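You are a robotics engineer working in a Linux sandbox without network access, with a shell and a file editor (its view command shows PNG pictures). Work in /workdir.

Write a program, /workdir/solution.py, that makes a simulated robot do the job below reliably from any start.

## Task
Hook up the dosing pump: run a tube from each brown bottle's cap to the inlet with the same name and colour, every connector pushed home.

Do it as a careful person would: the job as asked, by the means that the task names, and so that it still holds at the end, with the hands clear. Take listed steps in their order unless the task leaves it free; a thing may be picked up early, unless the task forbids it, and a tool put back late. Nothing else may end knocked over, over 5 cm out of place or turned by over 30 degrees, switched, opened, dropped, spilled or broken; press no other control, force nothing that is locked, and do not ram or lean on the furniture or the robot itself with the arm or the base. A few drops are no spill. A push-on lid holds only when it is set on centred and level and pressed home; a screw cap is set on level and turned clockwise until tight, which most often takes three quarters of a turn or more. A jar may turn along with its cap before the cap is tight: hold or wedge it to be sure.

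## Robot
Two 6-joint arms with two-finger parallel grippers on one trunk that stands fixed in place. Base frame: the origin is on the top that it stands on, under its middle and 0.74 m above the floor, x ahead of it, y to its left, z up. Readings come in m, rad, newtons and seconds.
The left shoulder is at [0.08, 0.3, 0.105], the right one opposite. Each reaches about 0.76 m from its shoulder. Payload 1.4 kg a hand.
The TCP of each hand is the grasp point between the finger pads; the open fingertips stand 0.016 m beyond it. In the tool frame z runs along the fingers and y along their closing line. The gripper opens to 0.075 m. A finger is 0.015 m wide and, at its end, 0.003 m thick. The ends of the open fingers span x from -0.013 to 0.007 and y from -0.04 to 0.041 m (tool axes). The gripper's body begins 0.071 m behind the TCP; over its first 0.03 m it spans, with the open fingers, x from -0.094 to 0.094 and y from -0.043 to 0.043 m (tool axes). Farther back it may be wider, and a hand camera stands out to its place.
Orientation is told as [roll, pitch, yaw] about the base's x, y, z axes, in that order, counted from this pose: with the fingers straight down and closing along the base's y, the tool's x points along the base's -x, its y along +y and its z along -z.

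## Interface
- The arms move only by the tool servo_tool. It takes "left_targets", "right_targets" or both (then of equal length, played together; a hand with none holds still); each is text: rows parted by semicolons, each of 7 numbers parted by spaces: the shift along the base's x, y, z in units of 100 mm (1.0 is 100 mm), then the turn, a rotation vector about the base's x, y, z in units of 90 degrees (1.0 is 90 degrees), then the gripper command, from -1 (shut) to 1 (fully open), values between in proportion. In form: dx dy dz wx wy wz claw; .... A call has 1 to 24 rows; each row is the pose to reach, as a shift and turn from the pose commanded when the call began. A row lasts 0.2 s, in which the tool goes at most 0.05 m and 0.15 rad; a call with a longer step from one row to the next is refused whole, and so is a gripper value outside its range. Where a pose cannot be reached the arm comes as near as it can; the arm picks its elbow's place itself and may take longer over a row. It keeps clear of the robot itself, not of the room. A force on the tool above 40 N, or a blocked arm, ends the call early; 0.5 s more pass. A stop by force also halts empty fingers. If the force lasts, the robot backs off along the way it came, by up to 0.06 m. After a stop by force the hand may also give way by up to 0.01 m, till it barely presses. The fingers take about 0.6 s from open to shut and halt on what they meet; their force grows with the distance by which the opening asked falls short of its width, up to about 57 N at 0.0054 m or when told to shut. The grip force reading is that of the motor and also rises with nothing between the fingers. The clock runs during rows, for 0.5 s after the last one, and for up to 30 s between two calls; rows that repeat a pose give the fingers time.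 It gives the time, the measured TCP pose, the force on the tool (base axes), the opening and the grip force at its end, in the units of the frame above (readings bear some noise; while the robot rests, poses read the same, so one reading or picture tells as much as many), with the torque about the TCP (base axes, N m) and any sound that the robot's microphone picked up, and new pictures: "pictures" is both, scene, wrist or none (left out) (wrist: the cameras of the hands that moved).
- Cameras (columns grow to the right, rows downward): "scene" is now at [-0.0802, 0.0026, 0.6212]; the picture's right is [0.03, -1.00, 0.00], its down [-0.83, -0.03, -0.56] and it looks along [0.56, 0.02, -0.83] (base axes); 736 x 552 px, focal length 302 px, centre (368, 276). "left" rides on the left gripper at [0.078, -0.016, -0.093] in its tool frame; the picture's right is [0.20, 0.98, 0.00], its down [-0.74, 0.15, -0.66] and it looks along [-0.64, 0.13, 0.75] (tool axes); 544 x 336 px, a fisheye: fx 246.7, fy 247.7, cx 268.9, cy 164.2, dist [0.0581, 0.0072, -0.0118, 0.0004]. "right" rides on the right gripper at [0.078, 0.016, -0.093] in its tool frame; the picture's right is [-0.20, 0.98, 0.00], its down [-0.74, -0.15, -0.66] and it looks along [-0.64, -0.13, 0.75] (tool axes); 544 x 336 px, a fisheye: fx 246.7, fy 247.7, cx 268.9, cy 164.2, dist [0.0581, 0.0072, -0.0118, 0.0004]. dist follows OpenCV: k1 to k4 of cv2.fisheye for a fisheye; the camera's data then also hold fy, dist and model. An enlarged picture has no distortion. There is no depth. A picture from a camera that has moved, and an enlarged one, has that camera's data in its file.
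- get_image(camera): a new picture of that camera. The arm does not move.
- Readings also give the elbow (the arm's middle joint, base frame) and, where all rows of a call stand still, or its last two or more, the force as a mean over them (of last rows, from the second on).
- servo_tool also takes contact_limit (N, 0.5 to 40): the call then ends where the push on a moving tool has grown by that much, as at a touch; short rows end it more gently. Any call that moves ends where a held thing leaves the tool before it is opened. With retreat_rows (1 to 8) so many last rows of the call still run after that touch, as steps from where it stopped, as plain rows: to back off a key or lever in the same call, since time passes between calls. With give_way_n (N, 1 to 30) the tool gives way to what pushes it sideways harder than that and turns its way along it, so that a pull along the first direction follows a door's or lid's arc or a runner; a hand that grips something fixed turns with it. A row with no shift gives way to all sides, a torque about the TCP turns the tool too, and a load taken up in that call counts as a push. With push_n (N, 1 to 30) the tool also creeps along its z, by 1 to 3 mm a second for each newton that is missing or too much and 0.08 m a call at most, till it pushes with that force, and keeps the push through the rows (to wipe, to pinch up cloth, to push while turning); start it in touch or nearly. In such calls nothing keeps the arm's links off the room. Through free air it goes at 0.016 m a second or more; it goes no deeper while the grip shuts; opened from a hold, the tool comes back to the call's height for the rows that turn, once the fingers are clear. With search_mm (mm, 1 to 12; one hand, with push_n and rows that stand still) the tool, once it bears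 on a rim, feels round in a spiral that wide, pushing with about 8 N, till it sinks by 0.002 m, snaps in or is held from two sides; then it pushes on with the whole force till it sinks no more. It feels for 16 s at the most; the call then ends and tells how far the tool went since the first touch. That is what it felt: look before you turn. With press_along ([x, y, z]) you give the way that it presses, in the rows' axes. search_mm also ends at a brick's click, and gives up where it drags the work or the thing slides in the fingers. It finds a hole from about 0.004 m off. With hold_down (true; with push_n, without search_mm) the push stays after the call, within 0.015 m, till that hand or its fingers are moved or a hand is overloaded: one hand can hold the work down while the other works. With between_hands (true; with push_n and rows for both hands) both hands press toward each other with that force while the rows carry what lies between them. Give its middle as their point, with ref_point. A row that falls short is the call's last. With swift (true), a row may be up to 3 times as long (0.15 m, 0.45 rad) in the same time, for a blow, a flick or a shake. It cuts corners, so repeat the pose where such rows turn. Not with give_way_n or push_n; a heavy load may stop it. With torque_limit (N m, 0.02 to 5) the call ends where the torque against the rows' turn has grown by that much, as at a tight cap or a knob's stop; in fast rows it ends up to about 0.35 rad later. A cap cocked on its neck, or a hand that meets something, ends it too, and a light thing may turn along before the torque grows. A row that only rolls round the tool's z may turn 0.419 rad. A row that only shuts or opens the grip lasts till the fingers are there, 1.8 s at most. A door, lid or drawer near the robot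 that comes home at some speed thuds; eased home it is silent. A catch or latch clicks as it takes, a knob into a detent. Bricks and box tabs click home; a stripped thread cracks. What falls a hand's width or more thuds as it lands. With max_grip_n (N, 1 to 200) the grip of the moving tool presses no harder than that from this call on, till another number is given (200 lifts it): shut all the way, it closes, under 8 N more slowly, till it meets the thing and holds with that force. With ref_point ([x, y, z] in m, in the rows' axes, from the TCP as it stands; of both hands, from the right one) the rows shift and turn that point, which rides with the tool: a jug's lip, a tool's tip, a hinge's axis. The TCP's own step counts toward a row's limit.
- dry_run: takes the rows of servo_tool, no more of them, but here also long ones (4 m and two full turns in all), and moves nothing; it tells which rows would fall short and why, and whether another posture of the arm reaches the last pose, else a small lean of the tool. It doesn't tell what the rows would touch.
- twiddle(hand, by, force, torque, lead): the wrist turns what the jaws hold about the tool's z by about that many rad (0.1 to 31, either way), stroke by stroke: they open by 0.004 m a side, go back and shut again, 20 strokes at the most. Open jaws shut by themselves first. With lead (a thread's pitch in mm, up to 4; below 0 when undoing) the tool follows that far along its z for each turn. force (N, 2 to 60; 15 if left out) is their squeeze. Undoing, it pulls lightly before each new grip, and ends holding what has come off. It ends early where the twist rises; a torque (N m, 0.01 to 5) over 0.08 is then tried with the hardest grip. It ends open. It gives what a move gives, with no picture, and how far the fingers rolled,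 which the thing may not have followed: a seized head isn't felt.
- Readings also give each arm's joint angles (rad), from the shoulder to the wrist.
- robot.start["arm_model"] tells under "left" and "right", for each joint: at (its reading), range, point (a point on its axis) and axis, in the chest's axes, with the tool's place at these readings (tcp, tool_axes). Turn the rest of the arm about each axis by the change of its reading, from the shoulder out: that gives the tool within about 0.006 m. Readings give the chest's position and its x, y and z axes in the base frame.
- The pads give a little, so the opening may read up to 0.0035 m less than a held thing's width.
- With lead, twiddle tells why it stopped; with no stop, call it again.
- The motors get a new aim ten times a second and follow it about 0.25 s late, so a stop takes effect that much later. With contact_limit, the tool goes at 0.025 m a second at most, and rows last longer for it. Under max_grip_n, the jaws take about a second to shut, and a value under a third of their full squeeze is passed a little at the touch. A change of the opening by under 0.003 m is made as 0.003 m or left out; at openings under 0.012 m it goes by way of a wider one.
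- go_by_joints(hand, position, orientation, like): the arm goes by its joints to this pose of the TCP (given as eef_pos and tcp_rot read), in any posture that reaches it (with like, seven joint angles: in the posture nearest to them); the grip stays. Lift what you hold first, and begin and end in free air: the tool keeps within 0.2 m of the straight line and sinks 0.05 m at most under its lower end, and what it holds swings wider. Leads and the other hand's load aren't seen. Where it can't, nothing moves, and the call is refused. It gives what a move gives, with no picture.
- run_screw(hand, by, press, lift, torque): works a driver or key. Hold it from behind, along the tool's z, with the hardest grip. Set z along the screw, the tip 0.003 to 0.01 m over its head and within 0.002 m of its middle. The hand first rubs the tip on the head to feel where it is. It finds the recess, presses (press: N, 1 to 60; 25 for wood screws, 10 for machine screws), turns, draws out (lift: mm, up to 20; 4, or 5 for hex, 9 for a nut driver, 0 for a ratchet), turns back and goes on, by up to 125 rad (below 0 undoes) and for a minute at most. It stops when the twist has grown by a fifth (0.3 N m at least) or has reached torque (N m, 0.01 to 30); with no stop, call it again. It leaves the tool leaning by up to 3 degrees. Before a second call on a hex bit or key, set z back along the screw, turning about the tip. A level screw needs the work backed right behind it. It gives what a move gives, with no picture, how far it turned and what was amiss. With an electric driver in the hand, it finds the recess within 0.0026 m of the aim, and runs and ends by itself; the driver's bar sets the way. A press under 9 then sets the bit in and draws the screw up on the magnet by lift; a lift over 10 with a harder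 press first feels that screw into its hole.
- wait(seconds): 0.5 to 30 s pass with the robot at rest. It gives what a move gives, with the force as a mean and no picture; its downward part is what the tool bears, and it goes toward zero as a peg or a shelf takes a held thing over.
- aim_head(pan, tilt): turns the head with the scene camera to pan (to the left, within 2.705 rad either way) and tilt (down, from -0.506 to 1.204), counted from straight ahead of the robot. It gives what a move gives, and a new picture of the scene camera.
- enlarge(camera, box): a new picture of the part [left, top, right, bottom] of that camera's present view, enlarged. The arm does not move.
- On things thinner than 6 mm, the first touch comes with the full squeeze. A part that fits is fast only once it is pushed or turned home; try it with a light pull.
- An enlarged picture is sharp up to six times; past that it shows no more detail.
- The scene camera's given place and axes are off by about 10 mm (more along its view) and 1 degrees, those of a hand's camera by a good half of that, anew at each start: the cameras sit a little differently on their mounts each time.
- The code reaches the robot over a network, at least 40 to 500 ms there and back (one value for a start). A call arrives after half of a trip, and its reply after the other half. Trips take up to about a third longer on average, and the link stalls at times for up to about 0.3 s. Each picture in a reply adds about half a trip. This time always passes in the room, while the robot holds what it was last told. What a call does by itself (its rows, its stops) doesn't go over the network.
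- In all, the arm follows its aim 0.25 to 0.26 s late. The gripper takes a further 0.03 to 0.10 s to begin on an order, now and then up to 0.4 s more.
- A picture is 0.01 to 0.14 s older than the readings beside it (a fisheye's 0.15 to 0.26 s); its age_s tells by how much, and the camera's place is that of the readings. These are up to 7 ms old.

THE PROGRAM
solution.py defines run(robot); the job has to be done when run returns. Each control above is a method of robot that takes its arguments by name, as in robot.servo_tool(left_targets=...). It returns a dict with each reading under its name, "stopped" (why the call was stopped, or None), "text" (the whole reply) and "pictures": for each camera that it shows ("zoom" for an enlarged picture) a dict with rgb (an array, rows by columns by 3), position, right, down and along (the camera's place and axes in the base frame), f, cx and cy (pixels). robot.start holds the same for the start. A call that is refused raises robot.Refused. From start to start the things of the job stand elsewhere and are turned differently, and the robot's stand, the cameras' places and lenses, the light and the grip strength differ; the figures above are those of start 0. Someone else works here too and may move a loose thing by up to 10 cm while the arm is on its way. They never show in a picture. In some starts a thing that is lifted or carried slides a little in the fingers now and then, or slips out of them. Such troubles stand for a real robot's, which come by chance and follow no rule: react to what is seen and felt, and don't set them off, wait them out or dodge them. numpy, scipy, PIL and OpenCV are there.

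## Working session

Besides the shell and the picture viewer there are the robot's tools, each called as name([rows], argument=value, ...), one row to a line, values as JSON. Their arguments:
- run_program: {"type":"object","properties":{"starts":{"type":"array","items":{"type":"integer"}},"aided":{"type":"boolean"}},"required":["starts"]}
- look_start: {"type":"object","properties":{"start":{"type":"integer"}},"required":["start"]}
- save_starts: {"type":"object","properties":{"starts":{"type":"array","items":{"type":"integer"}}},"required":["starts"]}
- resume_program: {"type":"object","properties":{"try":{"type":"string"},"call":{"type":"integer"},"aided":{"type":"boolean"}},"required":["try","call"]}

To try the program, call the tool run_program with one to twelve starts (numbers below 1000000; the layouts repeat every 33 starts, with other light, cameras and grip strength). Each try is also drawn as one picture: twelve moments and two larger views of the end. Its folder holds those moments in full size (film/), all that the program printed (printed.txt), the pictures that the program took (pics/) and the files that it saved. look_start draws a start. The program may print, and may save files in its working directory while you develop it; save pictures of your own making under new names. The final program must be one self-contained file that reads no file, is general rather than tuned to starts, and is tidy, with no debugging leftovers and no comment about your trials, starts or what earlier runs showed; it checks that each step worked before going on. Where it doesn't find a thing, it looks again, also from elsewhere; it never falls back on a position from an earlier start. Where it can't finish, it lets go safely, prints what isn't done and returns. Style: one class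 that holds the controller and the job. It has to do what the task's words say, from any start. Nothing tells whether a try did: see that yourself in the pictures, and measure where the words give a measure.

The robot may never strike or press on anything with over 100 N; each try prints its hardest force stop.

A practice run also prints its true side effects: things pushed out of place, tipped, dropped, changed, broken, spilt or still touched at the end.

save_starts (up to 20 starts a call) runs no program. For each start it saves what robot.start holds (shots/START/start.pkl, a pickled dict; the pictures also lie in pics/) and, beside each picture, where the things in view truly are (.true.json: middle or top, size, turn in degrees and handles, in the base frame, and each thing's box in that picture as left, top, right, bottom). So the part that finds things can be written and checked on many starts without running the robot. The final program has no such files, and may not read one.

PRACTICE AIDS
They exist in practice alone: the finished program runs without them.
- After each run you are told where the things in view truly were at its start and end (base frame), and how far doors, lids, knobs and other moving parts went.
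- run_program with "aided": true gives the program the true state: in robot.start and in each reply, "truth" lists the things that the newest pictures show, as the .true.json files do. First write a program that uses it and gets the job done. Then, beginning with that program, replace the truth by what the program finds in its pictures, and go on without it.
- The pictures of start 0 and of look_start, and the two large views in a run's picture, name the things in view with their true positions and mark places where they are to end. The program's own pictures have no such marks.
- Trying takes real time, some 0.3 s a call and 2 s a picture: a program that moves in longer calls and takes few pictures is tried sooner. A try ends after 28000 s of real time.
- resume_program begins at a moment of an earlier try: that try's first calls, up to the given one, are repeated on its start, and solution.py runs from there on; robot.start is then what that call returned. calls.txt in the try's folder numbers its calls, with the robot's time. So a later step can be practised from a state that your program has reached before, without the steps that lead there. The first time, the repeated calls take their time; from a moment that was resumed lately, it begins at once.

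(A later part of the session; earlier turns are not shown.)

```bash
cd /workdir && awk '$1>=752 && $1<=878' runs/071_start81/log.txt | grep -v "TXT right\|  sight" | cut -c1-150 | awk '!/press (11|15|21|24|27|[0-5] |1[0-4]|[789] )/' ; echo ; awk '$1>=770 && $1<=1020' runs/071_start84/log.txt | grep -v "TXT right\|  sight" | cut -c1-150 | awk '!/press (11|15|21|24|27|[0-5] |1[0-4]|[789] )/'
```

```text
 755  1221     tip-hole (7.3 0.8 7.6) true (162.0 123.0 103.0) yaw -59.0 tilt 3
 757  1225     bear_down True from (-0.6 -0.6 17.6) to (-0.7 -0.6 9.5) F [0.4 2.5 4.5]
 758  1225   aligned; tip moved (0.1 0.0 -0.2) tip-hole (7.5 0.7 -0.2) q [ 1.45  0.53  1.18  1.21 -0.41  1.24] true (162.0 123.0 95.0) yaw -58.0 tilt 
 763  1230     tip-hole (1.1 -0.2 6.6) true (156.0 123.0 102.0) yaw -59.0 tilt 3
 772  1242     set_on True 9 0.5,0.3,1 0.4,0.9,0 0.6,0.2,1 0.0,-0.9,1 0.1,-0.8,3 0.4,0.0,5 0.1,0.6,6 0.2,0.7,3 0.6,0.3,-0
 772  1242     on hole (0.6 0.3 -0.1) F [0.5 0.2 0.6]
 773  1244     press 6 tip (-0.4 -0.5 -0.9) F [-0.8 -0.8  3.8] rot [-0.  -0.1  0. ]
 776  1249     press 18 tip (-4.2 0.1 -3.0) F [-0.5 -0.3 19.5] rot [ 0.3 -0.2 -0. ]
 783  1258     tip-hole (-1.1 0.4 5.9) true (153.0 123.0 101.0) yaw -59.0 tilt 3
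 794  1272     set_on True 11 0.1,0.0,5 0.2,1.1,5 -0.5,-0.1,0 0.2,-0.4,-0 -0.4,-0.0,0 -0.7,-1.3,0 0.5,0.9,1 0.6,0.9,3 1.1,-0.3,1 1.7,-0.2,-0 0.6,-0.2,
 794  1272     on hole (0.6 -0.2 0.0) F [-0.3 -0.2  1.8]
 795  1273     press 6 tip (-2.3 -0.1 -0.8) F [1.  0.6 5.9] rot [0.2 0.1 0.3]
 798  1279     press 18 tip (-3.3 -0.1 -3.1) F [-0.8 -1.5 17.3] rot [ 0.3 -0.2 -0.4]
 800  1282   insert False
 802  1286 --- step 23
 803  1286   pump (-0.1 0.0) (-0.5 -0.0) []
 805  1289 plug right inlet (150.9 117.4 78.0) az 210
 808  1294   inspect right True ('(0.5 0.8 14.3)', 27.7, 0.1, 0.94) w 0.0103
 816  1303     tip-hole (4.9 3.4 7.6) true (160.0 127.0 102.0) yaw -39.0 tilt 3
 818  1307     bear_down True from (-2.0 -0.6 17.6) to (-0.0 2.7 10.2) F [-0.5  0.2  0.3]
 819  1307   aligned; tip moved (-0.6 -0.1 1.0) tip-hole (7.6 7.2 0.3) q [ 1.43  0.45  1.32  1.   -0.34  0.87] true (162.0 130.0 95.0) yaw -39.0 tilt 
 825  1314     tip-hole (2.6 -1.7 5.1) true (156.0 122.0 101.0) yaw -39.0 tilt 3
 832  1323     set_on True 7 2.0,-0.9,6 -0.4,2.3,4 -0.5,1.8,4 -0.7,-0.3,3 -0.7,-0.3,3 -0.2,-0.3,3 -0.6,-0.1,1
 832  1323     on hole (-0.6 -0.1 0.6) F [-0.2  0.8 -0.4]
 833  1325     press 6 tip (-2.5 -2.0 -2.7) F [1.4 1.  6.5] rot [-0.4  0.6  0.2]
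 836  1330     press 18 tip (-6.0 -2.5 -4.7) F [ 0.7 -0.1 18.6] rot [-0.2  0.7  0.5]
 848  1350     press 30 tip (-6.2 -6.6 -13.3) F [-0.5  0.7 25.8] rot [-1.  -3.6  0.3]
 849  1351     press 33 tip (-6.3 -6.5 -13.4) F [-0.8  0.6 24.8] rot [-1.  -3.6  0.3]
 850  1353     press 17 tip (-5.7 -2.7 -6.1) F [-0.3 -2.  21.4] rot [ 1.7 -0.4 -0.1]
 863  1369     tip-hole (-0.8 -0.9 4.0) true (152.0 123.0 100.0) yaw -39.0 tilt 3
 872  1380     set_on True 9 -0.5,1.3,6 -0.4,0.5,5 -0.6,-1.7,2 -0.1,-1.7,2 0.2,1.5,7 -0.8,-0.8,6 -0.1,-0.5,6 -0.2,2.1,6 -0.1,-0.0,-0
 872  1380     on hole (-0.1 -0.0 -1.3) F [-1.2 -0.8  0.8]
 873  1382     press 6 tip (-2.3 -0.5 -3.7) F [0.2 0.6 7.6] rot [-0.5  0.6  0.4]
 875  1385    TXT heard: snap
 876  1387     press 20 tip (-7.5 -2.3 -13.6) F [ 0.6 -0.7 19.4] rot [-0.6  0.6  0.6]
 878  1391   insert True

 781  1101     press 30 tip (-3.9 -4.9 -11.8) F [-0.5 -0.9 28.1] rot [-1.3 -2.4  0.4]
 782  1103     press 33 tip (-4.9 -5.6 -12.4) F [-0.1  2.6 34.9] rot [-0.7 -0.1 -0.2]
 784  1107     press 18 tip (-2.4 -2.3 -3.7) F [-1.  -2.7 18.2] rot [ 1.2  0.3 -0.4]
 793  1117     tip-hole (-1.0 0.9 5.2) true (170.0 127.0 100.0) yaw -60.0 tilt 3
 821  1146     set_on True 28 0.1,-1.2,-0 -0.2,-1.1,0 0.5,3.2,7 -0.3,0.9,0 -0.1,0.4,0 -1.2,-1.2,1 -0.6,1.1,2 0.3,1.2,2 -0.3,1.7,3 -0.2,1.7,3 0.2,1.8,1
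 821  1146     on hole (-0.4 0.2 -0.5) F [0.1 1.6 2.7]
 822  1148     press 6 tip (-0.9 0.3 -0.6) F [ 0.  -0.1  7.2] rot [ 0.6  0.  -0.1]
 825  1153     press 18 tip (-3.1 -4.0 -4.6) F [-0.4  2.9 17.8] rot [-1.1  0.8  0.2]
 837  1171     press 30 tip (-4.2 -2.9 -11.4) F [-1.  -1.5 29.1] rot [-0.  -2.8 -0.1]
 838  1173     press 33 tip (-6.6 -4.1 -12.0) F [-0.2 -1.3 32.4] rot [ 0.1 -0.  -0.6]
 840  1176     press 16 tip (-3.0 -2.8 -3.9) F [ 0.   1.5 17.4] rot [ 0.6 -0.3  0. ]
 842  1180   insert False
 844  1184 --- step 23
 845  1184   pump (0.0 -0.3) (-0.0 -0.3) []
 847  1186 plug right inlet (159.8 121.5 78.0) az 210
 850  1192   inspect right True ('(1.7 -0.1 14.2)', 30.7, 0.3, 0.92) w 0.0103
 863  1204     tip-hole (4.4 3.7 8.0) true (174.0 130.0 105.0) yaw -39.0 tilt 3
 865  1207     bear_down True from (-2.5 -0.3 18.0) to (-2.0 0.1 7.9) F [-0.3  0.5  3.7]
 866  1207   aligned; tip moved (1.4 0.1 -2.6) tip-hole (3.2 2.8 0.2) q [ 1.43  0.42  1.38  0.95 -0.43  0.82] true (175.0 130.0 95.0) yaw -39.0 tilt 3
 870  1210     tip-hole (2.4 -0.9 6.1) true (174.0 127.0 101.0) yaw -40.0 tilt 3
 886  1228     set_on True 16 2.4,0.9,7 -1.4,0.8,2 -1.1,0.7,2 -1.0,-1.2,2 -0.8,-0.2,3 -0.3,-0.2,3 0.6,3.1,3 0.7,1.6,0 0.5,1.6,-0 -0.5,1.7,0 -0.4,-5.6,
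 886  1228     on hole (-0.2 0.1 -0.1) F [-1.5  1.   4.4]
 887  1229     press 6 tip (-3.0 1.7 -0.4) F [ 1.5 -1.4  3.7] rot [ 0.8  0.4 -0.2]
 890  1234     press 18 tip (-4.9 0.6 -3.2) F [-0.3 -0.9 18.8] rot [ 0.5  0.1 -0. ]
 901  1246     tip-hole (-4.6 -0.4 6.7) true (170.0 129.0 100.0) yaw -40.0 tilt 3
 923  1269     set_on True 22 -0.1,-1.2,4 1.1,-1.3,4 1.5,0.6,5 0.5,-0.2,1 0.1,-0.1,1 0.1,-1.2,1 -0.4,0.4,4 -0.1,0.3,4 -0.1,1.5,2 -0.2,1.5,0 0.3,1.2,0 
 923  1269     on hole (-0.1 -0.0 4.0) F [0.4 1.6 0.4]
 924  1271     press 6 tip (-1.0 -0.3 -3.2) F [-0.1 -0.7  5.9] rot [0.2 0.1 0.1]
 927  1275     press 18 tip (-5.3 -2.3 -6.3) F [ 0.7  1.3 19.1] rot [-0.6  0.9  0.3]
 939  1290     press 30 tip (-5.5 -4.4 -13.4) F [ 1.1  0.1 23.1] rot [-0.1  3.   0.2]
 940  1291     press 33 tip (-5.4 -4.4 -13.4) F [ 0.5 -0.1 23.8] rot [-0.1  3.   0.2]
 941  1293     press 16 tip (-2.8 -0.5 -5.9) F [-0.7 -2.7 18.5] rot [ 1.5 -0.7  0. ]
 944  1298   insert False
 946  1302 --- step 24
 947  1302   pump (0.0 0.0) (0.0 0.0) []
 949  1305 plug right inlet (159.8 121.5 78.0) az 190
 952  1310   inspect right True ('(1.0 0.0 13.0)', 30.8, 0.4, 0.93) w 0.0103
 960  1317     tip-hole (5.7 2.2 8.3) true (175.0 128.0 104.0) yaw -60.0 tilt 3
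 964  1322     bear_down True from (-2.1 0.8 18.3) to (-2.8 2.4 8.6) F [-0.5  1.   3.9]
 965  1322   aligned; tip moved (-0.1 -0.0 0.1) tip-hole (5.8 3.5 0.2) q [ 1.45  0.56  1.16  1.23 -0.53  1.24] true (176.0 129.0 95.0) yaw -60.0 tilt 
 969  1326     tip-hole (1.5 -0.2 3.9) true (171.0 126.0 99.0) yaw -59.0 tilt 3
1012  1371     set_on True 43 1.7,-0.3,-1 1.4,-0.1,-0 -1.3,-1.7,3 -1.0,-2.6,4 -1.4,-1.2,4 -1.1,-0.2,4 -0.1,-0.9,3 -0.7,-2.7,1 -1.0,-3.9,0 -0.1,-2.8,2 
1012  1371     on hole (0.7 -0.1 -1.1) F [0.6 1.3 1.8]
1013  1372     press 6 tip (0.6 0.1 -1.8) F [-1.  -0.3  4.1] rot [ 0.2  0.  -0.2]
1015  1375    TXT heard: snap
1016  1377     press 20 tip (-4.2 0.7 -11.7) F [-1.2 -1.4 20.9] rot [ 0.   0.7 -0.4]
1019  1381   insert True
```

```bash
cd /workdir && ls && wc src/*.py && cat mk.py && cat ed.py
```

```text
base.py
bd.py
dev.py
e1.py
e10.py
e11.py
e12.py
e13.py
e14.py
e15.py
e16.py
e2.py
e3.py
e4.py
e5.py
e6.py
e7.py
e8.py
e9.py
ed.py
fake.py
feas.py
feas2.py
feas3.py
feas4.py
feas5.py
feas6.py
feas7.py
feas8.py
fi.py
grid.py
hz.py
ic.py
ids.py
ie.py
insp.pkl
insp.py
iv.py
iv_n15.pkl
iv_n20.pkl
iv_nall.pkl
iv_old.pkl
iv_w5.pkl
kin.py
last.sh
lg.sh
lo.py
meas.py
mk.py
mont.py
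off.py
ortho.py
p1.py
p2.py
p3.py
p4.py
p5.py
p6.py
p7.py
p8.py
pics
pk.py
pm.py
rk.py
runs
shots
sm.py
solution.py
src
src_047
src_049
src_051
src_058
src_062
src_067
src_069
src_071
st.py
st2.py
start0
sw.py
t1.py
t2.pkl
t2.py
t3.py
t4.py
t5.py
ts.py
ts2.py
ts3.py
tt.py
tt2.py
tv.py
tw.py
v
wm.py
x1.py
x2.py
x3.py
x4.py
x5.py
xj.py
xl.py
xs.py
xv.py
xw.py
zs.py
zv.py
  103   719  5159 src/0_head.py
   75   457  3447 src/1_math.py
  162   961  8366 src/2_move.py
  249  1582 13641 src/3_see.py
   62   443  3677 src/4_see2.py
  188  1336 11691 src/5_survey.py
  190  1202 10792 src/6_pick.py
  244  1660 13937 src/7_plug.py
  127   577  5774 src/8_job.py
 1400  8937 76484 total
# usage: mk.py [final] [state=path] [stop=n] [extra=file]
import sys,glob,base64
a=dict((x.split('=')+[1])[:2] for x in sys.argv[1:])
s=''.join(open(f).read() for f in sorted(glob.glob('/workdir/src/[0-8]*.py')))
if 'final' not in a:
    d=open('/workdir/dev.py').read()
    if 'state' in a: d=d.replace('STATE=None','STATE=%r'%base64.b64encode(open(a['state'],'rb').read()).decode())
    if 'stop' in a: d=d.replace('STOP_AFTER=None','STOP_AFTER='+a['stop'])
    s+=d
    if 'extra' in a: s+=open(a['extra']).read()
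open('/workdir/solution.py','w').write(s); compile(s,'solution.py','exec'); print('built',len(s.split('\n')))
def sub(f,a,b,n=1):
    s=open(f).read(); assert s.count(a)>=1,(f,a); open(f,'w').write(s.replace(a,b,n))
def cut(f,start,end,new=''):
    s=open(f).read(); i=s.index(start); j=s.index(end,i) if end else len(s); open(f,'w').write(s[:i]+new+s[j:])
H,A,M,S,S2,V,P,G,JB=['src/'+x+'.py' for x in ('0_head','1_math','2_move','3_see','4_see2','5_survey','6_pick','7_plug','8_job')]
D='dev.py'
```

```bash
cd /workdir && cat src/0_head.py src/7_plug.py
```

```text
"""Hooks up the dosing pump: one tube from each bottle's cap to the inlet of the same colour.

Each hand takes one end of a tube, swings the connector round in its fingers against the bench's edge
until the spigot points along the fingers, and pushes it into its socket until it snaps.
"""
import re
from itertools import combinations

import cv2
import numpy as np
from scipy import ndimage
from scipy.optimize import least_squares, linear_sum_assignment
from scipy.signal import fftconvolve
from scipy.spatial import ConvexHull
from scipy.spatial.transform import Rotation

HANDS = ("left", "right")
SIDE = {"left": 1, "right": -1}
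OTHER = {"left": "right", "right": "left"}
AHEAD, LEFT, UP = np.eye(3)
FLAT = np.array([1.0, 1.0, 0.0])
TCP = np.zeros(3)
FINGERS_DOWN = np.diag([-1.0, 1.0, -1.0])

# The arm: base yaw, shoulder, elbow, wrist pitch, wrist swing, roll.
SHOULDER = (0.02, 0.105)
UPPER_ARM, FOREARM, FOREARM_BEND, WRIST = 0.2641, 0.2522, 0.2402, 0.074
TCP_OFFSET = np.array([0.044, 0.0, 0.1663])
JOINT_LOW = np.array([-2.583, -1.536, 0.55, -1.536, -1.536, -2.059])
JOINT_HIGH = np.array([2.583, 2.059, 3.054, 1.536, 1.536, 2.059])
JOINT_MARGIN = 0.05
JOINT_STIFFNESS = np.array([78.0, 78.0, 75.0, 9.0, 9.0, 5.0])

# The hand in its tool frame; its shape as balls (x, y, z, radius), for a finger with y from its pad.
FULL_OPENING = 0.075
FINGER_APEX = np.array([-0.005, 0.0, 0.016])
FINGER_CORNER = np.array([0.007, 0.0, 0.016])
FINGER_BALLS = np.array([(-0.003, 0.0, 0.012, 0.004), (0.004, 0.003, 0.0, 0.004), (0.002, 0.005, -0.015, 0.006),
                         (0.0, 0.008, -0.032, 0.008), (-0.002, 0.013, -0.05, 0.011), (-0.016, 0.003, 0.0, 0.004),
                         (-0.03, 0.005, -0.016, 0.006), (-0.046, 0.008, -0.035, 0.008),
                         (-0.066, 0.011, -0.052, 0.01), (-0.084, 0.013, -0.06, 0.011)])
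BODY_BALLS = np.array([(x, y, -0.076, 0.013) for x in (-0.082, -0.056, -0.03, -0.003) for y in (-0.031, 0.031)]
                      + [(-0.044, 0.0, z, 0.031) for z in (-0.1, -0.13, -0.16)] + [(-0.082, 0.0, -0.097, 0.014)])
CAMERA_BALLS = np.array([(0.086, 0.018, -0.103, 0.019)] + [(x, 0.14 * x + 0.006, -0.112, 0.009)
                                                           for x in (0.0, 0.02, 0.04, 0.06)])

# A connector as (place along its axis, radius): spigot, barrel with taper, sleeve.
CONNECTOR = (((0.018, 0.00143), (0.017, 0.00193), (0.009, 0.00193)),
             ((0.009, 0.00594), (-0.008, 0.00594), (-0.011, 0.0032)),
             ((-0.011, 0.0032), (-0.018, 0.0028)))
SPIGOT_TIP, BARREL_FACE, BARREL_RADIUS = 0.018, 0.009, 0.006
TUBE_SPAN = 0.494
# Where the tube of a swung connector leaves the hand, and how far from there it reaches without a pull.
TUBE_EXIT, TUBE_LEASH = np.array([-0.095, 0.0, -0.065]), 0.3
# Round a socket: the radii of its pale middle and its coloured field; its circles as (radius, depth, what is beyond).
SOCKET_PATTERN = {"cap": (0.0026, 0.005, 0.016), "inlet": (0.009, 0.0125, 0.017)}
SOCKET_CIRCLES = {"cap": ((0.0024, 0.0, "lighter"), (0.0031, 0.0, "coloured")),
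                  "inlet": ((0.0024, 0.0, "lighter"), (0.0107, 0.0003, "coloured"))}
SOCKET_HEIGHT = {"cap": 0.104, "inlet": 0.078}
RACK_HALF_DEPTH = 0.043

# The angle between the fingers and the spigot when a connector is taken from the table.
PICK_ANGLE = np.radians(62)
# Below this height a hand that turns or travels could get its camera under a plugged tube.
TRAVEL_HEIGHT = 0.17
# From this height on the fingers are clear of a tube that they have just plugged in.
CLEAR_HEIGHT = 0.31
# How far behind the barrel's middle the fingertips come down, and how far from its axis they take up room.
PICK_OFFSET, FINGER_ROOM = 0.003, 0.0135
# At the bench's edge: the tool's axes, how far inside the top is felt for, and the length of a step.
EDGE_AXES = Rotation.from_rotvec(-0.44 * LEFT).as_matrix() @ FINGERS_DOWN
EDGE_INSET, EDGE_STEP = 0.018, 0.005
# How far the spigot's tip is from where the connector turns in the fingers, and how far below the edge it goes.
SWING_RADIUS, SWING_DEPTH = 0.024, 0.0065
# Limits of the grip (N): in the loose one a connector can turn.
LOOSE_GRIP, FULL_GRIP = 1, 200


class PumpHookup:
    """The controller of both arms and the job that they do.

    A mishap that a later step can make good raises InterruptedError; RuntimeError ends the job.
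    """

    def __init__(self, robot):
        self.robot = robot
        self.now = robot.start
        self.sounds = ""
        self.opening = dict.fromkeys(HANDS, FULL_OPENING)
        self.held = dict.fromkeys(HANDS)
        self.lens = {hand: np.zeros(3) for hand in HANDS}
        self.bias = {hand: np.zeros(3) for hand in HANDS}
        self.mount = {hand: self.in_tool_frame(self.camera_of(robot.start["pictures"][hand]), *self.pose(hand))
                      for hand in HANDS}
        self.head = None
        self.sockets, self.pairs, self.obstacles = [], [], []
        self.lying, self.spare, self.misses = [], [], []
        self.tubes = np.zeros((0, 3))
        self.edge = {}
        self.lost_at = {hand: self.where(hand) for hand in HANDS}
        self.row = 0.0
        self.middle = 0.0

    # ---------------------------------------------------------------- swinging a connector round

    def wanted_angle(self, hand, socket):
        """Close to its base an arm has room only for a spigot nearly along the fingers; far off it must lean."""
        distance = np.linalg.norm((socket["place"] - self.arm_base(hand))[:2])
        return np.radians(np.interp(distance, (0.115, 0.16, 0.22, 0.44), (9, 16, 20, 27)))

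    def draw_in(self, hand, aim, point, step, rise):
        """Leads a point of the tool inward and up by so much, whatever holds it back; returns the new command."""
        twist = np.r_[-step, 0.0, rise, 0.7 * self.turn_of(EDGE_AXES @ self.pose(hand)[1].T)]
        q = aim + np.linalg.solve(self.jacobian(hand, self.joints(hand), point), twist)
        stopped = self.play({hand: [aim, q]}, pace=0.25, rest=1)
        if stopped:
            raise InterruptedError(stopped)
        return q

    def feel_edge(self, hand, point, level, steps):
        """Draws a point of the tool inward on a level; returns the command if it stalls at the bench's edge."""
        aim, stalls = self.joints(hand), 0
        for _ in range(steps):
            x, _, z = self.where(hand, point)
            aim = self.draw_in(hand, aim, point, EDGE_STEP, 0.8 * (level - z))
            stalls = stalls + 1 if x - self.where(hand, point)[0] < 0.4 * EDGE_STEP else 0
            if stalls == 2:
                return aim
        return None

    def hook(self, hand, spot):
        """Feels the bench's top with the spigot and lowers it behind the edge; returns the level that it is on."""
        tip = self.held[hand]["tip"]
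        self.settle(hand, spot + [-EDGE_INSET, 0.0, 0.02], EDGE_AXES, tip, 0.003)
        felt = self.bear_down(hand, spot + [-EDGE_INSET, 0.0, -0.025], EDGE_AXES, tip)
        level = spot[2] + felt * np.clip(self.where(hand, tip)[2] - spot[2], -0.012, 0.014) - SWING_DEPTH
        self.shift(hand, 0.02 * UP)
        for leg in (((-EDGE_INSET, 0.018), (0.03, 0.018), (0.036, 0.0), (0.02, 0.0)), ((0.008, 0.0),)):
            self.go({hand: [self.reach(hand, spot * FLAT + [ahead, 0.0, level + height], EDGE_AXES, tip)
                            for ahead, height in leg]}, pace=0.5, rest=1)
        return level

    def swing(self, hand, spot, angle):
        """Draws the spigot against the bench's edge, so that the connector turns in a loose grip to this angle."""
        held, level = self.held[hand], self.hook(hand, spot)
        pivot = held["tip"] - SWING_RADIUS * held["axis"]
        aim = self.feel_edge(hand, held["tip"], level, 7)
        if aim is None:
            return
        edge = self.where(hand, held["tip"])[0]
        self.grip(hand, 0.0, max_grip_n=LOOSE_GRIP)
        for _ in range(16):
            x, _, z = self.where(hand, pivot)
            slant = np.arcsin(np.clip((x - edge) / SWING_RADIUS, -1, 1))
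            left = slant + np.arcsin(self.pose(hand)[1][0, 2]) - angle
            sunk = level - z + SWING_RADIUS * np.cos(slant)
            self.rocked(left + angle, np.array([x - edge, 0, -sunk]))
            if left < 0.04:
                break
            aim = self.draw_in(hand, aim, pivot, np.clip(0.45 * SWING_RADIUS * left, 0.001, EDGE_STEP), 0.8 * sunk)
        self.grip(hand, 0.0, max_grip_n=FULL_GRIP)

    def ready_connector(self, hand, socket):
        """Swings the held connector to the angle that its socket needs, or finds it in need of a better grip."""
        held, wanted = self.held[hand], self.wanted_angle(hand, socket)
        y = socket["mate"]["place"][1] if socket["mate"]["plugged"] else self.middle + 0.26 * SIDE[hand]
        spot = self.free_spot([self.edge[hand] - EDGE_INSET], y + np.array([0.0, 0.015, -0.015, 0.03, -0.03]))
        spot += self.bias[hand] + EDGE_INSET * AHEAD
        self.travel(hand, self.reach(hand, spot + TRAVEL_HEIGHT * UP, EDGE_AXES))
        for attempt in range(5):
            for height in (0.05, 0.08):
                self.go({hand: [self.reach(hand, spot + [0.015, 0.0, height], EDGE_AXES)]}, pace=0.6, rest=1)
                sits = self.inspect(hand) and held["middle"][0] > -0.0085 and 0.01 < held["middle"][2] < 0.02
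                if sits:
                    break
            held["swung"] = held["proper"] = sits and -0.3 < held["angle"] - wanted < 0.07
            if held["swung"] or not sits or attempt == 4 or held["angle"] < wanted:
                return
            self.swing(hand, spot, wanted - 0.04)

    # ---------------------------------------------------------------- plugging in

    def plug_axes(self, hand, azimuth, normal):
        """Tool axes that point the held spigot into a hole, with the camera toward this azimuth."""
        axis = self.held[hand]["axis"]
        across = self.unit(np.cross(axis, AHEAD))
        beside = self.unit(np.cross(-normal, self.heading(azimuth)))
        return np.c_[-normal, beside, np.cross(-normal, beside)] @ np.array([axis, across, np.cross(axis, across)])

    def plug_azimuth(self, hand, socket):
        """The way to face that leaves the joints, the tube and what stands around the most room for the push."""
        tip, options = self.held[hand]["tip"], []
        for azimuth in np.radians(np.arange(120, 241, 10)):
            R = self.plug_axes(hand, azimuth, UP)
            p = socket["place"] - 0.009 * UP - R @ tip
            q = self.joints_for(hand, p + self.bias[hand] + 0.012 * UP, R)
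            if self.joint_room(q) > -0.03:
                loaded = q + self.yielding(hand, q, tip, -26 * UP)
                room = self.clearance(hand, p + 0.012 * UP, R, 0.03)
                stretch = np.linalg.norm(p + R @ TUBE_EXIT + 0.03 * UP - socket["mate"]["place"]) - TUBE_LEASH
                score = (min(self.joint_room(q), 0.2) + 10 * min(room, 0.012)
                         - 2.5 * max(stretch, 0.0) * socket["mate"]["plugged"]
                         - 2 * np.linalg.norm(self.chain(hand, loaded)[0] - p) - 0.03 * abs(azimuth - np.pi)
                         - 0.05 * sum(abs(azimuth - tried) < 0.25 for tried in socket["tried"]))
                options.append((score, azimuth, q, loaded))
        options.sort(key=lambda option: -option[0])
        reached = []
        for _, azimuth, q, loaded in options:
            track = [self.chain(hand, x)[:2] for x in (*np.linspace(self.joints(hand), q, 5), loaded)]
            track.append((track[4][0] - [0.018, 0.0, 0.02], track[4][1]))
            text = self.call("dry_run", **{hand + "_targets": self.rows(hand, track)})["text"]
            if not re.search(r"short: row [\d, ]*5", text):
                if "body" not in text:
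                    return azimuth
                reached.append(azimuth)
        return next(iter(reached + [option[1] for option in options]), None)

    def press(self, hand, aim, R, force):
        """One step toward pressing the spigot down with this force, the tool kept at R; returns the new command."""
        J = self.jacobian(hand, self.joints(hand), self.held[hand]["tip"])
        twist = np.r_[0, 0, 0, 0.7 * self.turn_of(R @ self.pose(hand)[1].T)]
        step = (1.1 * J[:3].T @ (self.force(hand) - force * UP) / JOINT_STIFFNESS
                + np.linalg.solve(J.T @ J + 1e-4 * np.eye(6), J.T @ twist))
        stopped = self.play({hand: [aim, aim + step]}, pace=0.35, rest=2)
        return self.joints(hand) if stopped else aim + step

    def locate(self, hand, socket, hole, span):
        """Sights the hole; returns it as the readings will tell it once the spigot is there, and its seen axis."""
        seen = self.sight(hand, socket, hole, span)
        if seen is None:
            return None
        tip = self.where(hand, self.held[hand]["tip"])
        return tip + self.turn(np.cross(seen[1], UP)) @ (seen[0] - tip), seen[1]

    def align(self, hand, socket, azimuth):
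        """Finds the hole from ever nearer; a touch just beyond it tells how far the spigot reaches."""
        held, hole, normal = self.held[hand], socket["place"] + self.bias[hand], UP
        beyond = -0.008 * self.heading(azimuth)
        for height in (0.08, 0.105, 0.045) if socket["kind"] == "inlet" else (0.045, 0.035):
            self.settle(hand, hole + height * UP, self.plug_axes(hand, azimuth, UP), held["tip"], 0.008)
            if self.inspect(hand):
                break
        if held["angle"] > self.wanted_angle(hand, socket) + 0.12:
            held["swung"] = False
            return None
        for offset, span in ((0.045 * UP, 0.055), (0.018 * UP, 0.028), (0.008 * UP + beyond, 0.025)):
            R = self.plug_axes(hand, azimuth, normal)
            self.settle(hand, hole + offset, R, held["tip"], offset[2] / 8)
            seen = self.locate(hand, socket, hole, span)
            if not seen:
                return None
            hole, normal = seen[0], self.unit(normal + seen[1] * 3)
        seen = self.bear_down(hand, hole - 0.01 * UP + beyond, R, held["tip"]) and self.sight(hand, socket, hole, 0.025)
        if not seen:
            return None
        lens = self.mount[hand]["place"] + self.lens[hand]
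        eye, tip = self.where(hand, lens), self.where(hand, held["tip"])
        held["tip"] = lens + (held["tip"] - lens) * ((seen[0] - eye) @ normal) / ((tip - eye) @ normal)
        return seen[0], self.plug_axes(hand, azimuth, normal)

    def set_on(self, hand, spot, R):
        """Lowers the spigot into the mouth of a hole, making up for how the arm drifts; tells whether it is there."""
        tip, drift = self.held[hand]["tip"], np.zeros(3)
        for _ in range(6):
            self.settle(hand, spot - drift + 0.003 * UP, R, tip, 0.0005)
            misses = []
            for place in (spot - drift - 0.002 * UP, spot - 0.0025 * UP, spot - 0.003 * UP):
                self.go({hand: [self.reach(hand, place, R, tip)]}, pace=0.5, rest=1)
                misses.append((self.where(hand, tip) - spot) * FLAT)
                if np.linalg.norm(misses[-1]) < 0.0009:
                    return True
                if self.force(hand)[2] > 3:
                    break
            drift = np.clip(drift + 0.6 * misses[0], -0.003, 0.003)
            self.shift(hand, 0.005 * UP)
        return False

    def push_home(self, hand, R):
        """Pushes with growing force, rocking a connector that jams, and eases off; tells whether it has gone in."""
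        tip, q = self.held[hand]["tip"], self.joints(hand)
        aim, rim = q + self.yielding(hand, q, tip, -self.force(hand)), self.where(hand, tip)
        pushes = [(force, R) for force in (6, 11, 15, 18, 21, 24, 27)]
        pushes += [(24, self.turn(0.08 * way) @ R) for way in np.repeat([AHEAD, -AHEAD, LEFT, -LEFT], 2, 0)]
        self.sounds = ""
        for force, axes in pushes + [(30, R), (33, R)]:
            aim = self.press(hand, aim, axes, force)
            moved = self.where(hand, tip) - rim
            if "snap" in self.sounds:
                aim = self.press(hand, aim, axes, min(force + 5, 28))
                break
            if (force == 6 and np.linalg.norm(moved[:2]) > 0.005) or (force == 18 and moved[2] > -0.0035):
                break
        axes = self.pose(hand)[1]
        for _ in range(7):
            if self.force(hand)[2] > 3.5:
                aim = self.press(hand, aim, axes, max(self.force(hand)[2] - 8, 1))
        stuck = "snap" not in self.sounds and (rim - self.where(hand, tip))[2] > 0.005
        if stuck:
            self.say("a connector has gone in without a snap and may not be home")
        return stuck or "snap" in self.sounds

    def insert(self, hand, socket, hole, R):
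        """Sets the spigot on the hole and pushes it home; where it meets the rim, it tries again."""
        tip, rim = self.held[hand]["tip"], self.where(hand, self.held[hand]["tip"])[2]
        for _ in range(2):
            self.shift(hand, (rim + 0.01 - self.where(hand, tip)[2]) * UP)
            self.settle(hand, hole * FLAT + (rim + 0.006) * UP, R, tip)
            seen = self.locate(hand, socket, hole, 0.025)
            if not seen:
                return False
            hole = seen[0]
            if self.set_on(hand, hole * FLAT + rim * UP, R) and self.push_home(hand, R):
                return True
        return False

    def plug(self, hand, socket):
        """Plugs the held connector into a socket, from above the tubes that are there, and draws the hand back."""
        held, inlet, side = self.held[hand], socket["kind"] == "inlet", SIDE[hand]
        if inlet:
            self.follow_pump()
            outset, camera_side = [0.15, 0.0, 0.18], -AHEAD
            way_in, way_out = ([0.15, 0.0, 0.16], [0.02, 0.0, 0.16], [0.0, 0.0, 0.08]), ()
        else:
            outset, camera_side = [0.06, -0.02 * side, 0.085], self.heading(np.pi - 0.8 * side)
            way_in, way_out = ([0.015, 0.0, 0.055],), ([0.02, 0.0, 0.07], [0.08, -0.03 * side, 0.08])
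        place = socket["place"] + self.bias[hand]
        self.travel(hand, self.upright(hand, place + outset, camera_side))
        azimuth = self.plug_azimuth(hand, socket)
        if azimuth is None:
            held["proper"] = False
            return
        socket["tried"].append(azimuth)
        R = self.plug_axes(hand, azimuth, UP)
        way_in, way_out = ([self.reach(hand, place + step, R, held["tip"]) for step in way] for way in (way_in, way_out))
        self.go({hand: way_in}, pace=0.7)
        try:
            aligned = self.align(hand, socket, azimuth)
            if aligned and self.insert(hand, socket, *aligned):
                socket["plugged"], self.held[hand] = True, None
                self.grip(hand, 0.03)
            elif len(socket["tried"]) % 3 == 0:
                held["proper"] = False
        finally:
            self.shift(hand, 0.025 * UP, pace=0.4)
            self.go({hand: way_in[::-1] if self.held[hand] else way_out}, pace=0.7)
            if not self.held[hand]:
                self.rise([hand], CLEAR_HEIGHT)
```

```bash
cd /workdir && cat src/1_math.py src/2_move.py src/8_job.py
```

```text
    # ---------------------------------------------------------------- geometry

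    @staticmethod
    def unit(v):
        return np.asarray(v, float) / np.linalg.norm(v)

    @staticmethod
    def turn(vector):
        return Rotation.from_rotvec(vector).as_matrix()

    @staticmethod
    def turn_of(R):
        return Rotation.from_matrix(R).as_rotvec()

    @staticmethod
    def heading(angle):
        return np.array([np.cos(angle), np.sin(angle), 0.0])

    @staticmethod
    def grip_axes(axis, camera_side, angle):
        """Tool axes that hold a spigot along `axis`, at `angle` from the fingers."""
        z = np.cos(angle) * axis - np.sin(angle) * camera_side
        x = np.sin(angle) * axis + np.cos(angle) * camera_side
        return np.c_[x, np.cross(z, x), z]

    @staticmethod
    def arm_base(hand):
        return np.array([0.06, 0.3 * SIDE[hand], 0.0])

    def joints_for(self, hand, p, R):
        """Closed-form inverse kinematics; where the pose is out of reach, the elbow comes out straight."""
        w = p - R @ TCP_OFFSET - self.arm_base(hand)
        yaw = np.arctan2(w[1], w[0])
        out, left = self.heading(yaw), self.heading(yaw + np.pi / 2)
        x, z = R[:, 0], R[:, 2]
        pitch = np.arctan2(-z[2], z @ out)
        under = -np.sin(pitch) * out - np.cos(pitch) * UP
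        roll = np.arctan2(x @ np.cross(z, under), x @ under)
        a = w @ out - WRIST * np.cos(pitch) - SHOULDER[0]
        b = w[2] + WRIST * np.sin(pitch) - SHOULDER[1]
        d = np.clip(np.hypot(a, b), 0.02, UPPER_ARM + FOREARM - 1e-6)
        shoulder = np.arctan2(a, b) - np.arccos((UPPER_ARM**2 + d * d - FOREARM**2) / (2 * UPPER_ARM * d))
        elbow = np.pi + FOREARM_BEND - np.arccos((UPPER_ARM**2 + FOREARM**2 - d * d) / (2 * UPPER_ARM * FOREARM))
        wrist = (pitch - shoulder - elbow + 1.5 * np.pi) % (2 * np.pi) - np.pi
        return np.array([yaw, shoulder, elbow, wrist, np.arcsin(np.clip(z @ left, -1, 1)), roll])

    def chain(self, hand, q):
        """The TCP's pose and each joint's place and axis."""
        out, left = self.heading(q[0]), self.heading(q[0] + np.pi / 2)
        pitches = np.cumsum([q[1] - np.pi / 2, q[2] - FOREARM_BEND, q[3] + FOREARM_BEND, np.pi / 2])
        upper, fore, link, under = (np.cos(a) * out - np.sin(a) * UP for a in pitches)
        base = self.arm_base(hand)
        shoulder = base + SHOULDER[0] * out + SHOULDER[1] * UP
        elbow = shoulder + UPPER_ARM * upper
        pitch_joint = elbow + FOREARM * fore
        wrist = pitch_joint + WRIST * link
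        z = np.cos(q[4]) * link + np.sin(q[4]) * left
        x = np.cos(q[5]) * under + np.sin(q[5]) * np.cross(z, under)
        R = np.c_[x, np.cross(z, x), z]
        places = np.array([base, shoulder, elbow, pitch_joint, wrist, wrist])
        return wrist + R @ TCP_OFFSET, R, places, np.array([UP, left, left, left, -under, z])

    def jacobian(self, hand, q, point):
        """Motion of a point that is given in the tool frame, per joint."""
        p, R, places, axes = self.chain(hand, q)
        return np.vstack([np.cross(axes, p + R @ point - places).T, axes.T])

    def yielding(self, hand, q, point, force):
        """How far the soft joints must be led for that point to press with this force."""
        return self.jacobian(hand, q, point)[:3].T @ force / JOINT_STIFFNESS

    @staticmethod
    def joint_room(q):
        return min((q - JOINT_LOW).min(), (JOINT_HIGH - q).min())

    # ---------------------------------------------------------------- moving

    def call(self, control, **arguments):
        reply = getattr(self.robot, control)(**arguments)
        if "left_eef_pos" in reply:
            self.now = reply
        self.sounds += " ".join(line for line in reply["text"].splitlines() if line.startswith("heard"))
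        return reply

    def pose(self, hand):
        R = Rotation.from_euler("xyz", self.now[hand + "_tcp_rot"]).as_matrix() @ FINGERS_DOWN
        return np.array(self.now[hand + "_eef_pos"]), R

    def where(self, hand, point=TCP):
        p, R = self.pose(hand)
        return p + R @ point

    def joints(self, hand):
        return self.joints_for(hand, *self.pose(hand))

    def force(self, hand):
        return np.array(self.now[hand + "_wrist_force"])

    def rows(self, hand, track):
        """The poses of a track as rows, counted from its first pose."""
        p0, R0 = track[0]
        claw = 2 * self.opening[hand] / FULL_OPENING - 1
        rows = (np.r_[(p - p0) * 10, self.turn_of(R @ R0.T) / (np.pi / 2), claw] for p, R in track[1:])
        return ";".join(" ".join(f"{x:.5f}" for x in row) for row in rows)

    def play(self, paths, pace=1.0, rest=0, **options):
        """Runs through joint waypoints; each path begins where its arm's command stands. Tells why it stopped."""
        self.check_holds(paths, "")
        tracks = {hand: [self.chain(hand, path[0])[:2]] for hand, path in paths.items()}
        for leg in range(max(map(len, paths.values())) - 1):
            ends = {hand: (path[min(leg, len(path) - 1)], path[min(leg + 1, len(path) - 1)])
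                    for hand, path in paths.items()}
            count = 1
            for hand, (a, b) in ends.items():
                for q in np.linspace(a, b, 5):
                    speed = self.jacobian(hand, q, TCP) @ (b - a) / pace
                    count = max(count, np.linalg.norm(speed[:3]) / 0.04, np.linalg.norm(speed[3:]) / 0.12)
            for hand, (a, b) in ends.items():
                tracks[hand] += [self.chain(hand, q)[:2] for q in np.linspace(a, b, int(np.ceil(count)) + 1)[1:]]
        for track in tracks.values():
            track += track[-1:] * rest
        for first in range(0, min(map(len, tracks.values())) - 1, 24):
            rows = {hand + "_targets": self.rows(hand, track[first:first + 25]) for hand, track in tracks.items()}
            stopped = self.call("servo_tool", **rows, **options)["stopped"]
            self.check_holds(paths, stopped or "")
            if stopped:
                return stopped
        return None

    def has_barrel(self, hand):
        return 0.008 < self.now[hand + "_width"] < 0.0128

    def check_holds(self, hands, stopped):
        """Opens a hand whose connector is gone, so that it does not drag the tube along."""
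        for hand in hands:
            if self.held[hand] and (f"{hand} hand): the held thing left" in stopped or not self.has_barrel(hand)):
                self.held[hand], self.lost_at[hand] = None, self.where(hand)
                self.grip(hand, 0.03, max_grip_n=FULL_GRIP)
                raise InterruptedError(f"the {hand} hand has lost its connector")

    def go(self, goals, **options):
        """Takes each hand from where it is through its joint waypoints; tells of a touch that was asked for."""
        stopped = self.play({hand: [self.joints(hand), *path] for hand, path in goals.items()}, **options)
        if stopped and "contact_limit" not in options:
            raise InterruptedError(stopped)
        return bool(stopped)

    def reach(self, hand, place, R, point=TCP):
        """Joints that bring a point of the tool to a place, with the hand leaning outward as far as it must."""
        across = self.unit(np.cross(place - self.arm_base(hand), UP))
        for lean in np.arange(0, 1.9, 0.02):
            leaned = self.turn(lean * across) @ R
            q = self.joints_for(hand, place - leaned @ point, leaned)
            if q[3] < JOINT_HIGH[3] - JOINT_MARGIN and q[2] > JOINT_LOW[2] + JOINT_MARGIN:
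                return np.clip(q, JOINT_LOW + JOINT_MARGIN, JOINT_HIGH - JOINT_MARGIN)
        raise InterruptedError(f"the {hand} hand cannot reach {place.round(2)}")

    def upright(self, hand, place, camera_side=None):
        """Joints for the fingers down at a place, with the camera toward the arm's base or as given."""
        if camera_side is None:
            camera_side = self.unit((self.arm_base(hand) - place) * FLAT)
        return self.reach(hand, place, self.grip_axes(-UP, camera_side, 0.0))

    def shift(self, hand, step, **options):
        p, R = self.pose(hand)
        return self.go({hand: [self.reach(hand, p + step * part, R) for part in (0.5, 1.0)]}, **options)

    def settle(self, hand, place, R, point=TCP, tolerance=0.001):
        """Goes to a pose and makes up for what the soft joints leave out; the height matters less."""
        for _ in range(8):
            self.go({hand: [self.reach(hand, place, R, point)]}, pace=0.5, rest=1)
            if np.linalg.norm(self.force(hand)) > 8:
                raise InterruptedError(f"something is in the {hand} hand's way")
            if np.linalg.norm((self.where(hand, point) - place) * [1, 1, 0.3]) < tolerance:
                break

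    def bear_down(self, hand, place, R, point):
        """Lowers a point of the tool toward a place till it bears lightly on something; tells whether it does."""
        for _ in range(10):
            self.go({hand: [self.reach(hand, place, R, point)]}, pace=0.08, contact_limit=3)
            height = self.where(hand, point)[2]
            self.shift(hand, -0.006 * UP, pace=0.5, rest=1)
            if height - self.where(hand, point)[2] < 0.001 or self.force(hand)[2] > 5.5:
                return True
            if self.where(hand, point)[2] < place[2] + 0.002:
                break
        return False

    def grip(self, hand, opening, **options):
        self.opening[hand] = opening
        self.go({hand: []}, rest=3, **options)

    def rise(self, hands, height=TRAVEL_HEIGHT):
        """Takes these hands straight up to where they can turn and travel."""
        low = {hand: self.pose(hand) for hand in hands if self.where(hand)[2] < height - 0.025}
        if low:
            self.go({hand: [self.reach(hand, p + UP * (height - p[2]) * part, R) for part in (0.2, 0.6, 1.0)]
                     for hand, (p, R) in low.items()}, pace=0.7)

    def park(self, hands):
        """Swings these hands out to the sides, clear of the work and of the head's view."""
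        self.rise(hands)
        goals = {hand: [np.array([0.9 * SIDE[hand], -0.1, 1.5, 1.0, 0.0, 0.0])] for hand in hands}
        if any(np.abs(goals[hand][0] - self.joints(hand)).max() > 0.1 for hand in hands):
            self.go(goals)

    def travel(self, hand, q, distance=0.235):
        """Takes a hand to these joints; the other parks or, with the tube, waits this far off on its own side."""
        other, goals = OTHER[hand], {hand: [q]}
        self.rise(HANDS)
        if self.held[other]:
            y = self.chain(hand, q)[0][1] + distance * SIDE[other]
            goals[other] = [self.upright(other, np.array([self.row + 0.19, y, TRAVEL_HEIGHT - 0.01]),
                                         self.heading(1.6 * SIDE[other]))]
        else:
            self.park([other])
        self.go(goals, pace=0.7)

    def clearance(self, hand, p, R, opening):
        """The least distance between the hand and what stands on the bench."""
        finger = FINGER_BALLS + [0, opening / 2, 0, 0]
        balls = np.vstack([finger, finger * [1, -1, 1, 1], BODY_BALLS, CAMERA_BALLS * [1, -SIDE[hand], 1, 1]])
        return (self.distance_to_obstacles(p + balls[:, :3] @ R.T) - balls[:, 3]).min()

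    def distance_to_obstacles(self, points):
        distances = []
        for middle, along, half, radius, top in self.obstacles:
            local = np.abs((points - middle) @ np.c_[along, np.cross(UP, along)]) - half
            aside = np.linalg.norm(np.maximum(local, 0), axis=1) + np.minimum(local.max(1), 0) - radius
            gaps = np.c_[aside, points[:, 2] - top]
            distances.append(np.linalg.norm(np.maximum(gaps, 0), axis=1) + np.minimum(gaps.max(1), 0))
        return np.min(distances, 0)

    @staticmethod
    def say(message):
        print(message)

    # ---------------------------------------------------------------- the job

    def urgency(self, connector):
        """Ends in plain view, clear of other tubes and near the bottles go first, before plugged tubes hang there."""
        misses = sum(np.linalg.norm(c["middle"] - connector["middle"]) < 0.02 for c in self.misses)
        return (0.03 * min(connector["fit"], 0.8) + 1.5 * min(self.elbow_room(connector), FINGER_ROOM + 0.002)
                - 0.06 * connector["middle"][0] - 0.02 * misses)

    def look_for(self, choose):
        """Chooses among the connectors that the head sees, else among those that the hands find as well."""
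        self.survey()
        choice = choose()
        if choice is None:
            self.search()
            choice = choose()
        if choice is None:
            raise RuntimeError("no end of the tube is within reach")
        return choice

    def take_first_end(self):
        """Takes an end of a free tube."""
        def choose():
            options = [(grasp["score"] + self.urgency(c), hand, c, grasp["proper"])
                       for c in self.lying for hand in HANDS if (c["middle"][1] - self.middle) * SIDE[hand] > -0.08
                       for grasp in [self.best_grasp(hand, c) or self.best_grasp(hand, c, False)] if grasp]
            return max(options, key=lambda option: option[0])[1:] if options else None

        self.pick(*self.look_for(choose))

    def take_second_end(self, hand):
        """Takes the other end of the tube that the other hand holds; after a few misses it starts afresh."""
        holder = self.held[OTHER[hand]]
        holder["tries"] += 1
        connector = holder["tries"] < 5 and self.find_other_end(OTHER[hand])
        if not connector:
            holder["proper"] = False
        elif self.pick(hand, connector):
            self.held[hand]["proper"] = False
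            if self.share_a_tube():
                self.held[hand]["proper"], holder["tries"], self.spare = True, 0, list(self.lying)
            else:
                self.say("the hands do not hold the same tube")

    def take_loose_end(self, hand):
        """Takes up again the end that has left this hand while the other end is plugged in."""
        def choose():
            loose = [c for c in self.lying if self.nearest(self.spare, c["middle"])[1] > 0.01]
            connector = self.nearest(loose, self.lost_at[hand])[0]
            return connector if connector and self.best_grasp(hand, connector, False) else None

        self.pick(hand, self.look_for(choose), False)

    def step(self, cap, inlet):
        """Does the next thing that this pair of sockets needs, going by what the hands hold; the inlet comes first."""
        cap_hand = "left" if cap["place"][1] > inlet["place"][1] else "right"
        ends = {cap_hand: inlet} if cap["plugged"] else {OTHER[cap_hand]: inlet, cap_hand: cap}
        open_ends = [hand for hand, socket in ends.items() if not socket["plugged"]]
        empty = [hand for hand in open_ends if not self.held[hand]]
        awry = [hand for hand in open_ends if self.held[hand] and not self.held[hand]["proper"]]
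        unready = [hand for hand in open_ends if self.held[hand] and not self.held[hand]["swung"]]
        if len(empty) == 2:
            self.take_first_end()
        elif awry:
            self.put_down(awry[0])
        elif empty and len(open_ends) == 2:
            self.take_second_end(empty[0])
        elif empty:
            self.take_loose_end(empty[0])
        elif unready:
            self.ready_connector(unready[0], ends[unready[0]])
        else:
            self.plug(open_ends[0], ends[open_ends[0]])

    def review(self):
        """Looks where the pump stands and whether what was plugged in is still in."""
        self.park(HANDS)
        self.follow_pump()
        for socket in self.open_sockets():
            socket["plugged"] = False

    def prepare(self):
        self.park(HANDS)
        self.find_sockets()
        self.map_bench()
        self.survey()
        for hand in HANDS:
            self.calibrate_lens(hand)
            self.calibrate_reach(hand)
            self.find_edge(hand)
            self.park([hand])
        self.pairs.sort(key=lambda pair: (abs(pair[0]["place"][1] - self.middle) > 0.205, pair[0]["place"][1]))

    def work(self):
        """Hooks up one pair after the other; a pair with one end plugged in goes first."""
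        for _ in range(100):
            try:
                if not any(self.held.values()):
                    self.review()
                undone = [(cap, inlet) for cap, inlet in self.pairs if not (cap["plugged"] and inlet["plugged"])]
                if not undone:
                    return
                self.step(*max(undone, key=lambda pair: any(socket["plugged"] for socket in pair)))
            except InterruptedError as mishap:
                self.say(str(mishap))
        raise RuntimeError("too many attempts have failed")

    def finish(self):
        for hand in HANDS:
            try:
                self.put_down(hand)
                self.park([hand])
            except (InterruptedError, RuntimeError, self.robot.Refused) as trouble:
                self.say(f"the {hand} hand could not be put away: {trouble}")
        missing = sum(not (cap["plugged"] and inlet["plugged"]) for cap, inlet in self.pairs) if self.pairs else 4
        self.say(f"not done: {missing} of the four tubes are not hooked up" if missing else "all tubes are hooked up")

    def run(self):
        try:
            self.prepare()
            self.work()
        except (InterruptedError, RuntimeError, self.robot.Refused) as trouble:
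            self.say(f"giving up: {trouble}")
        self.finish()


def run(robot):
    PumpHookup(robot).run()
```

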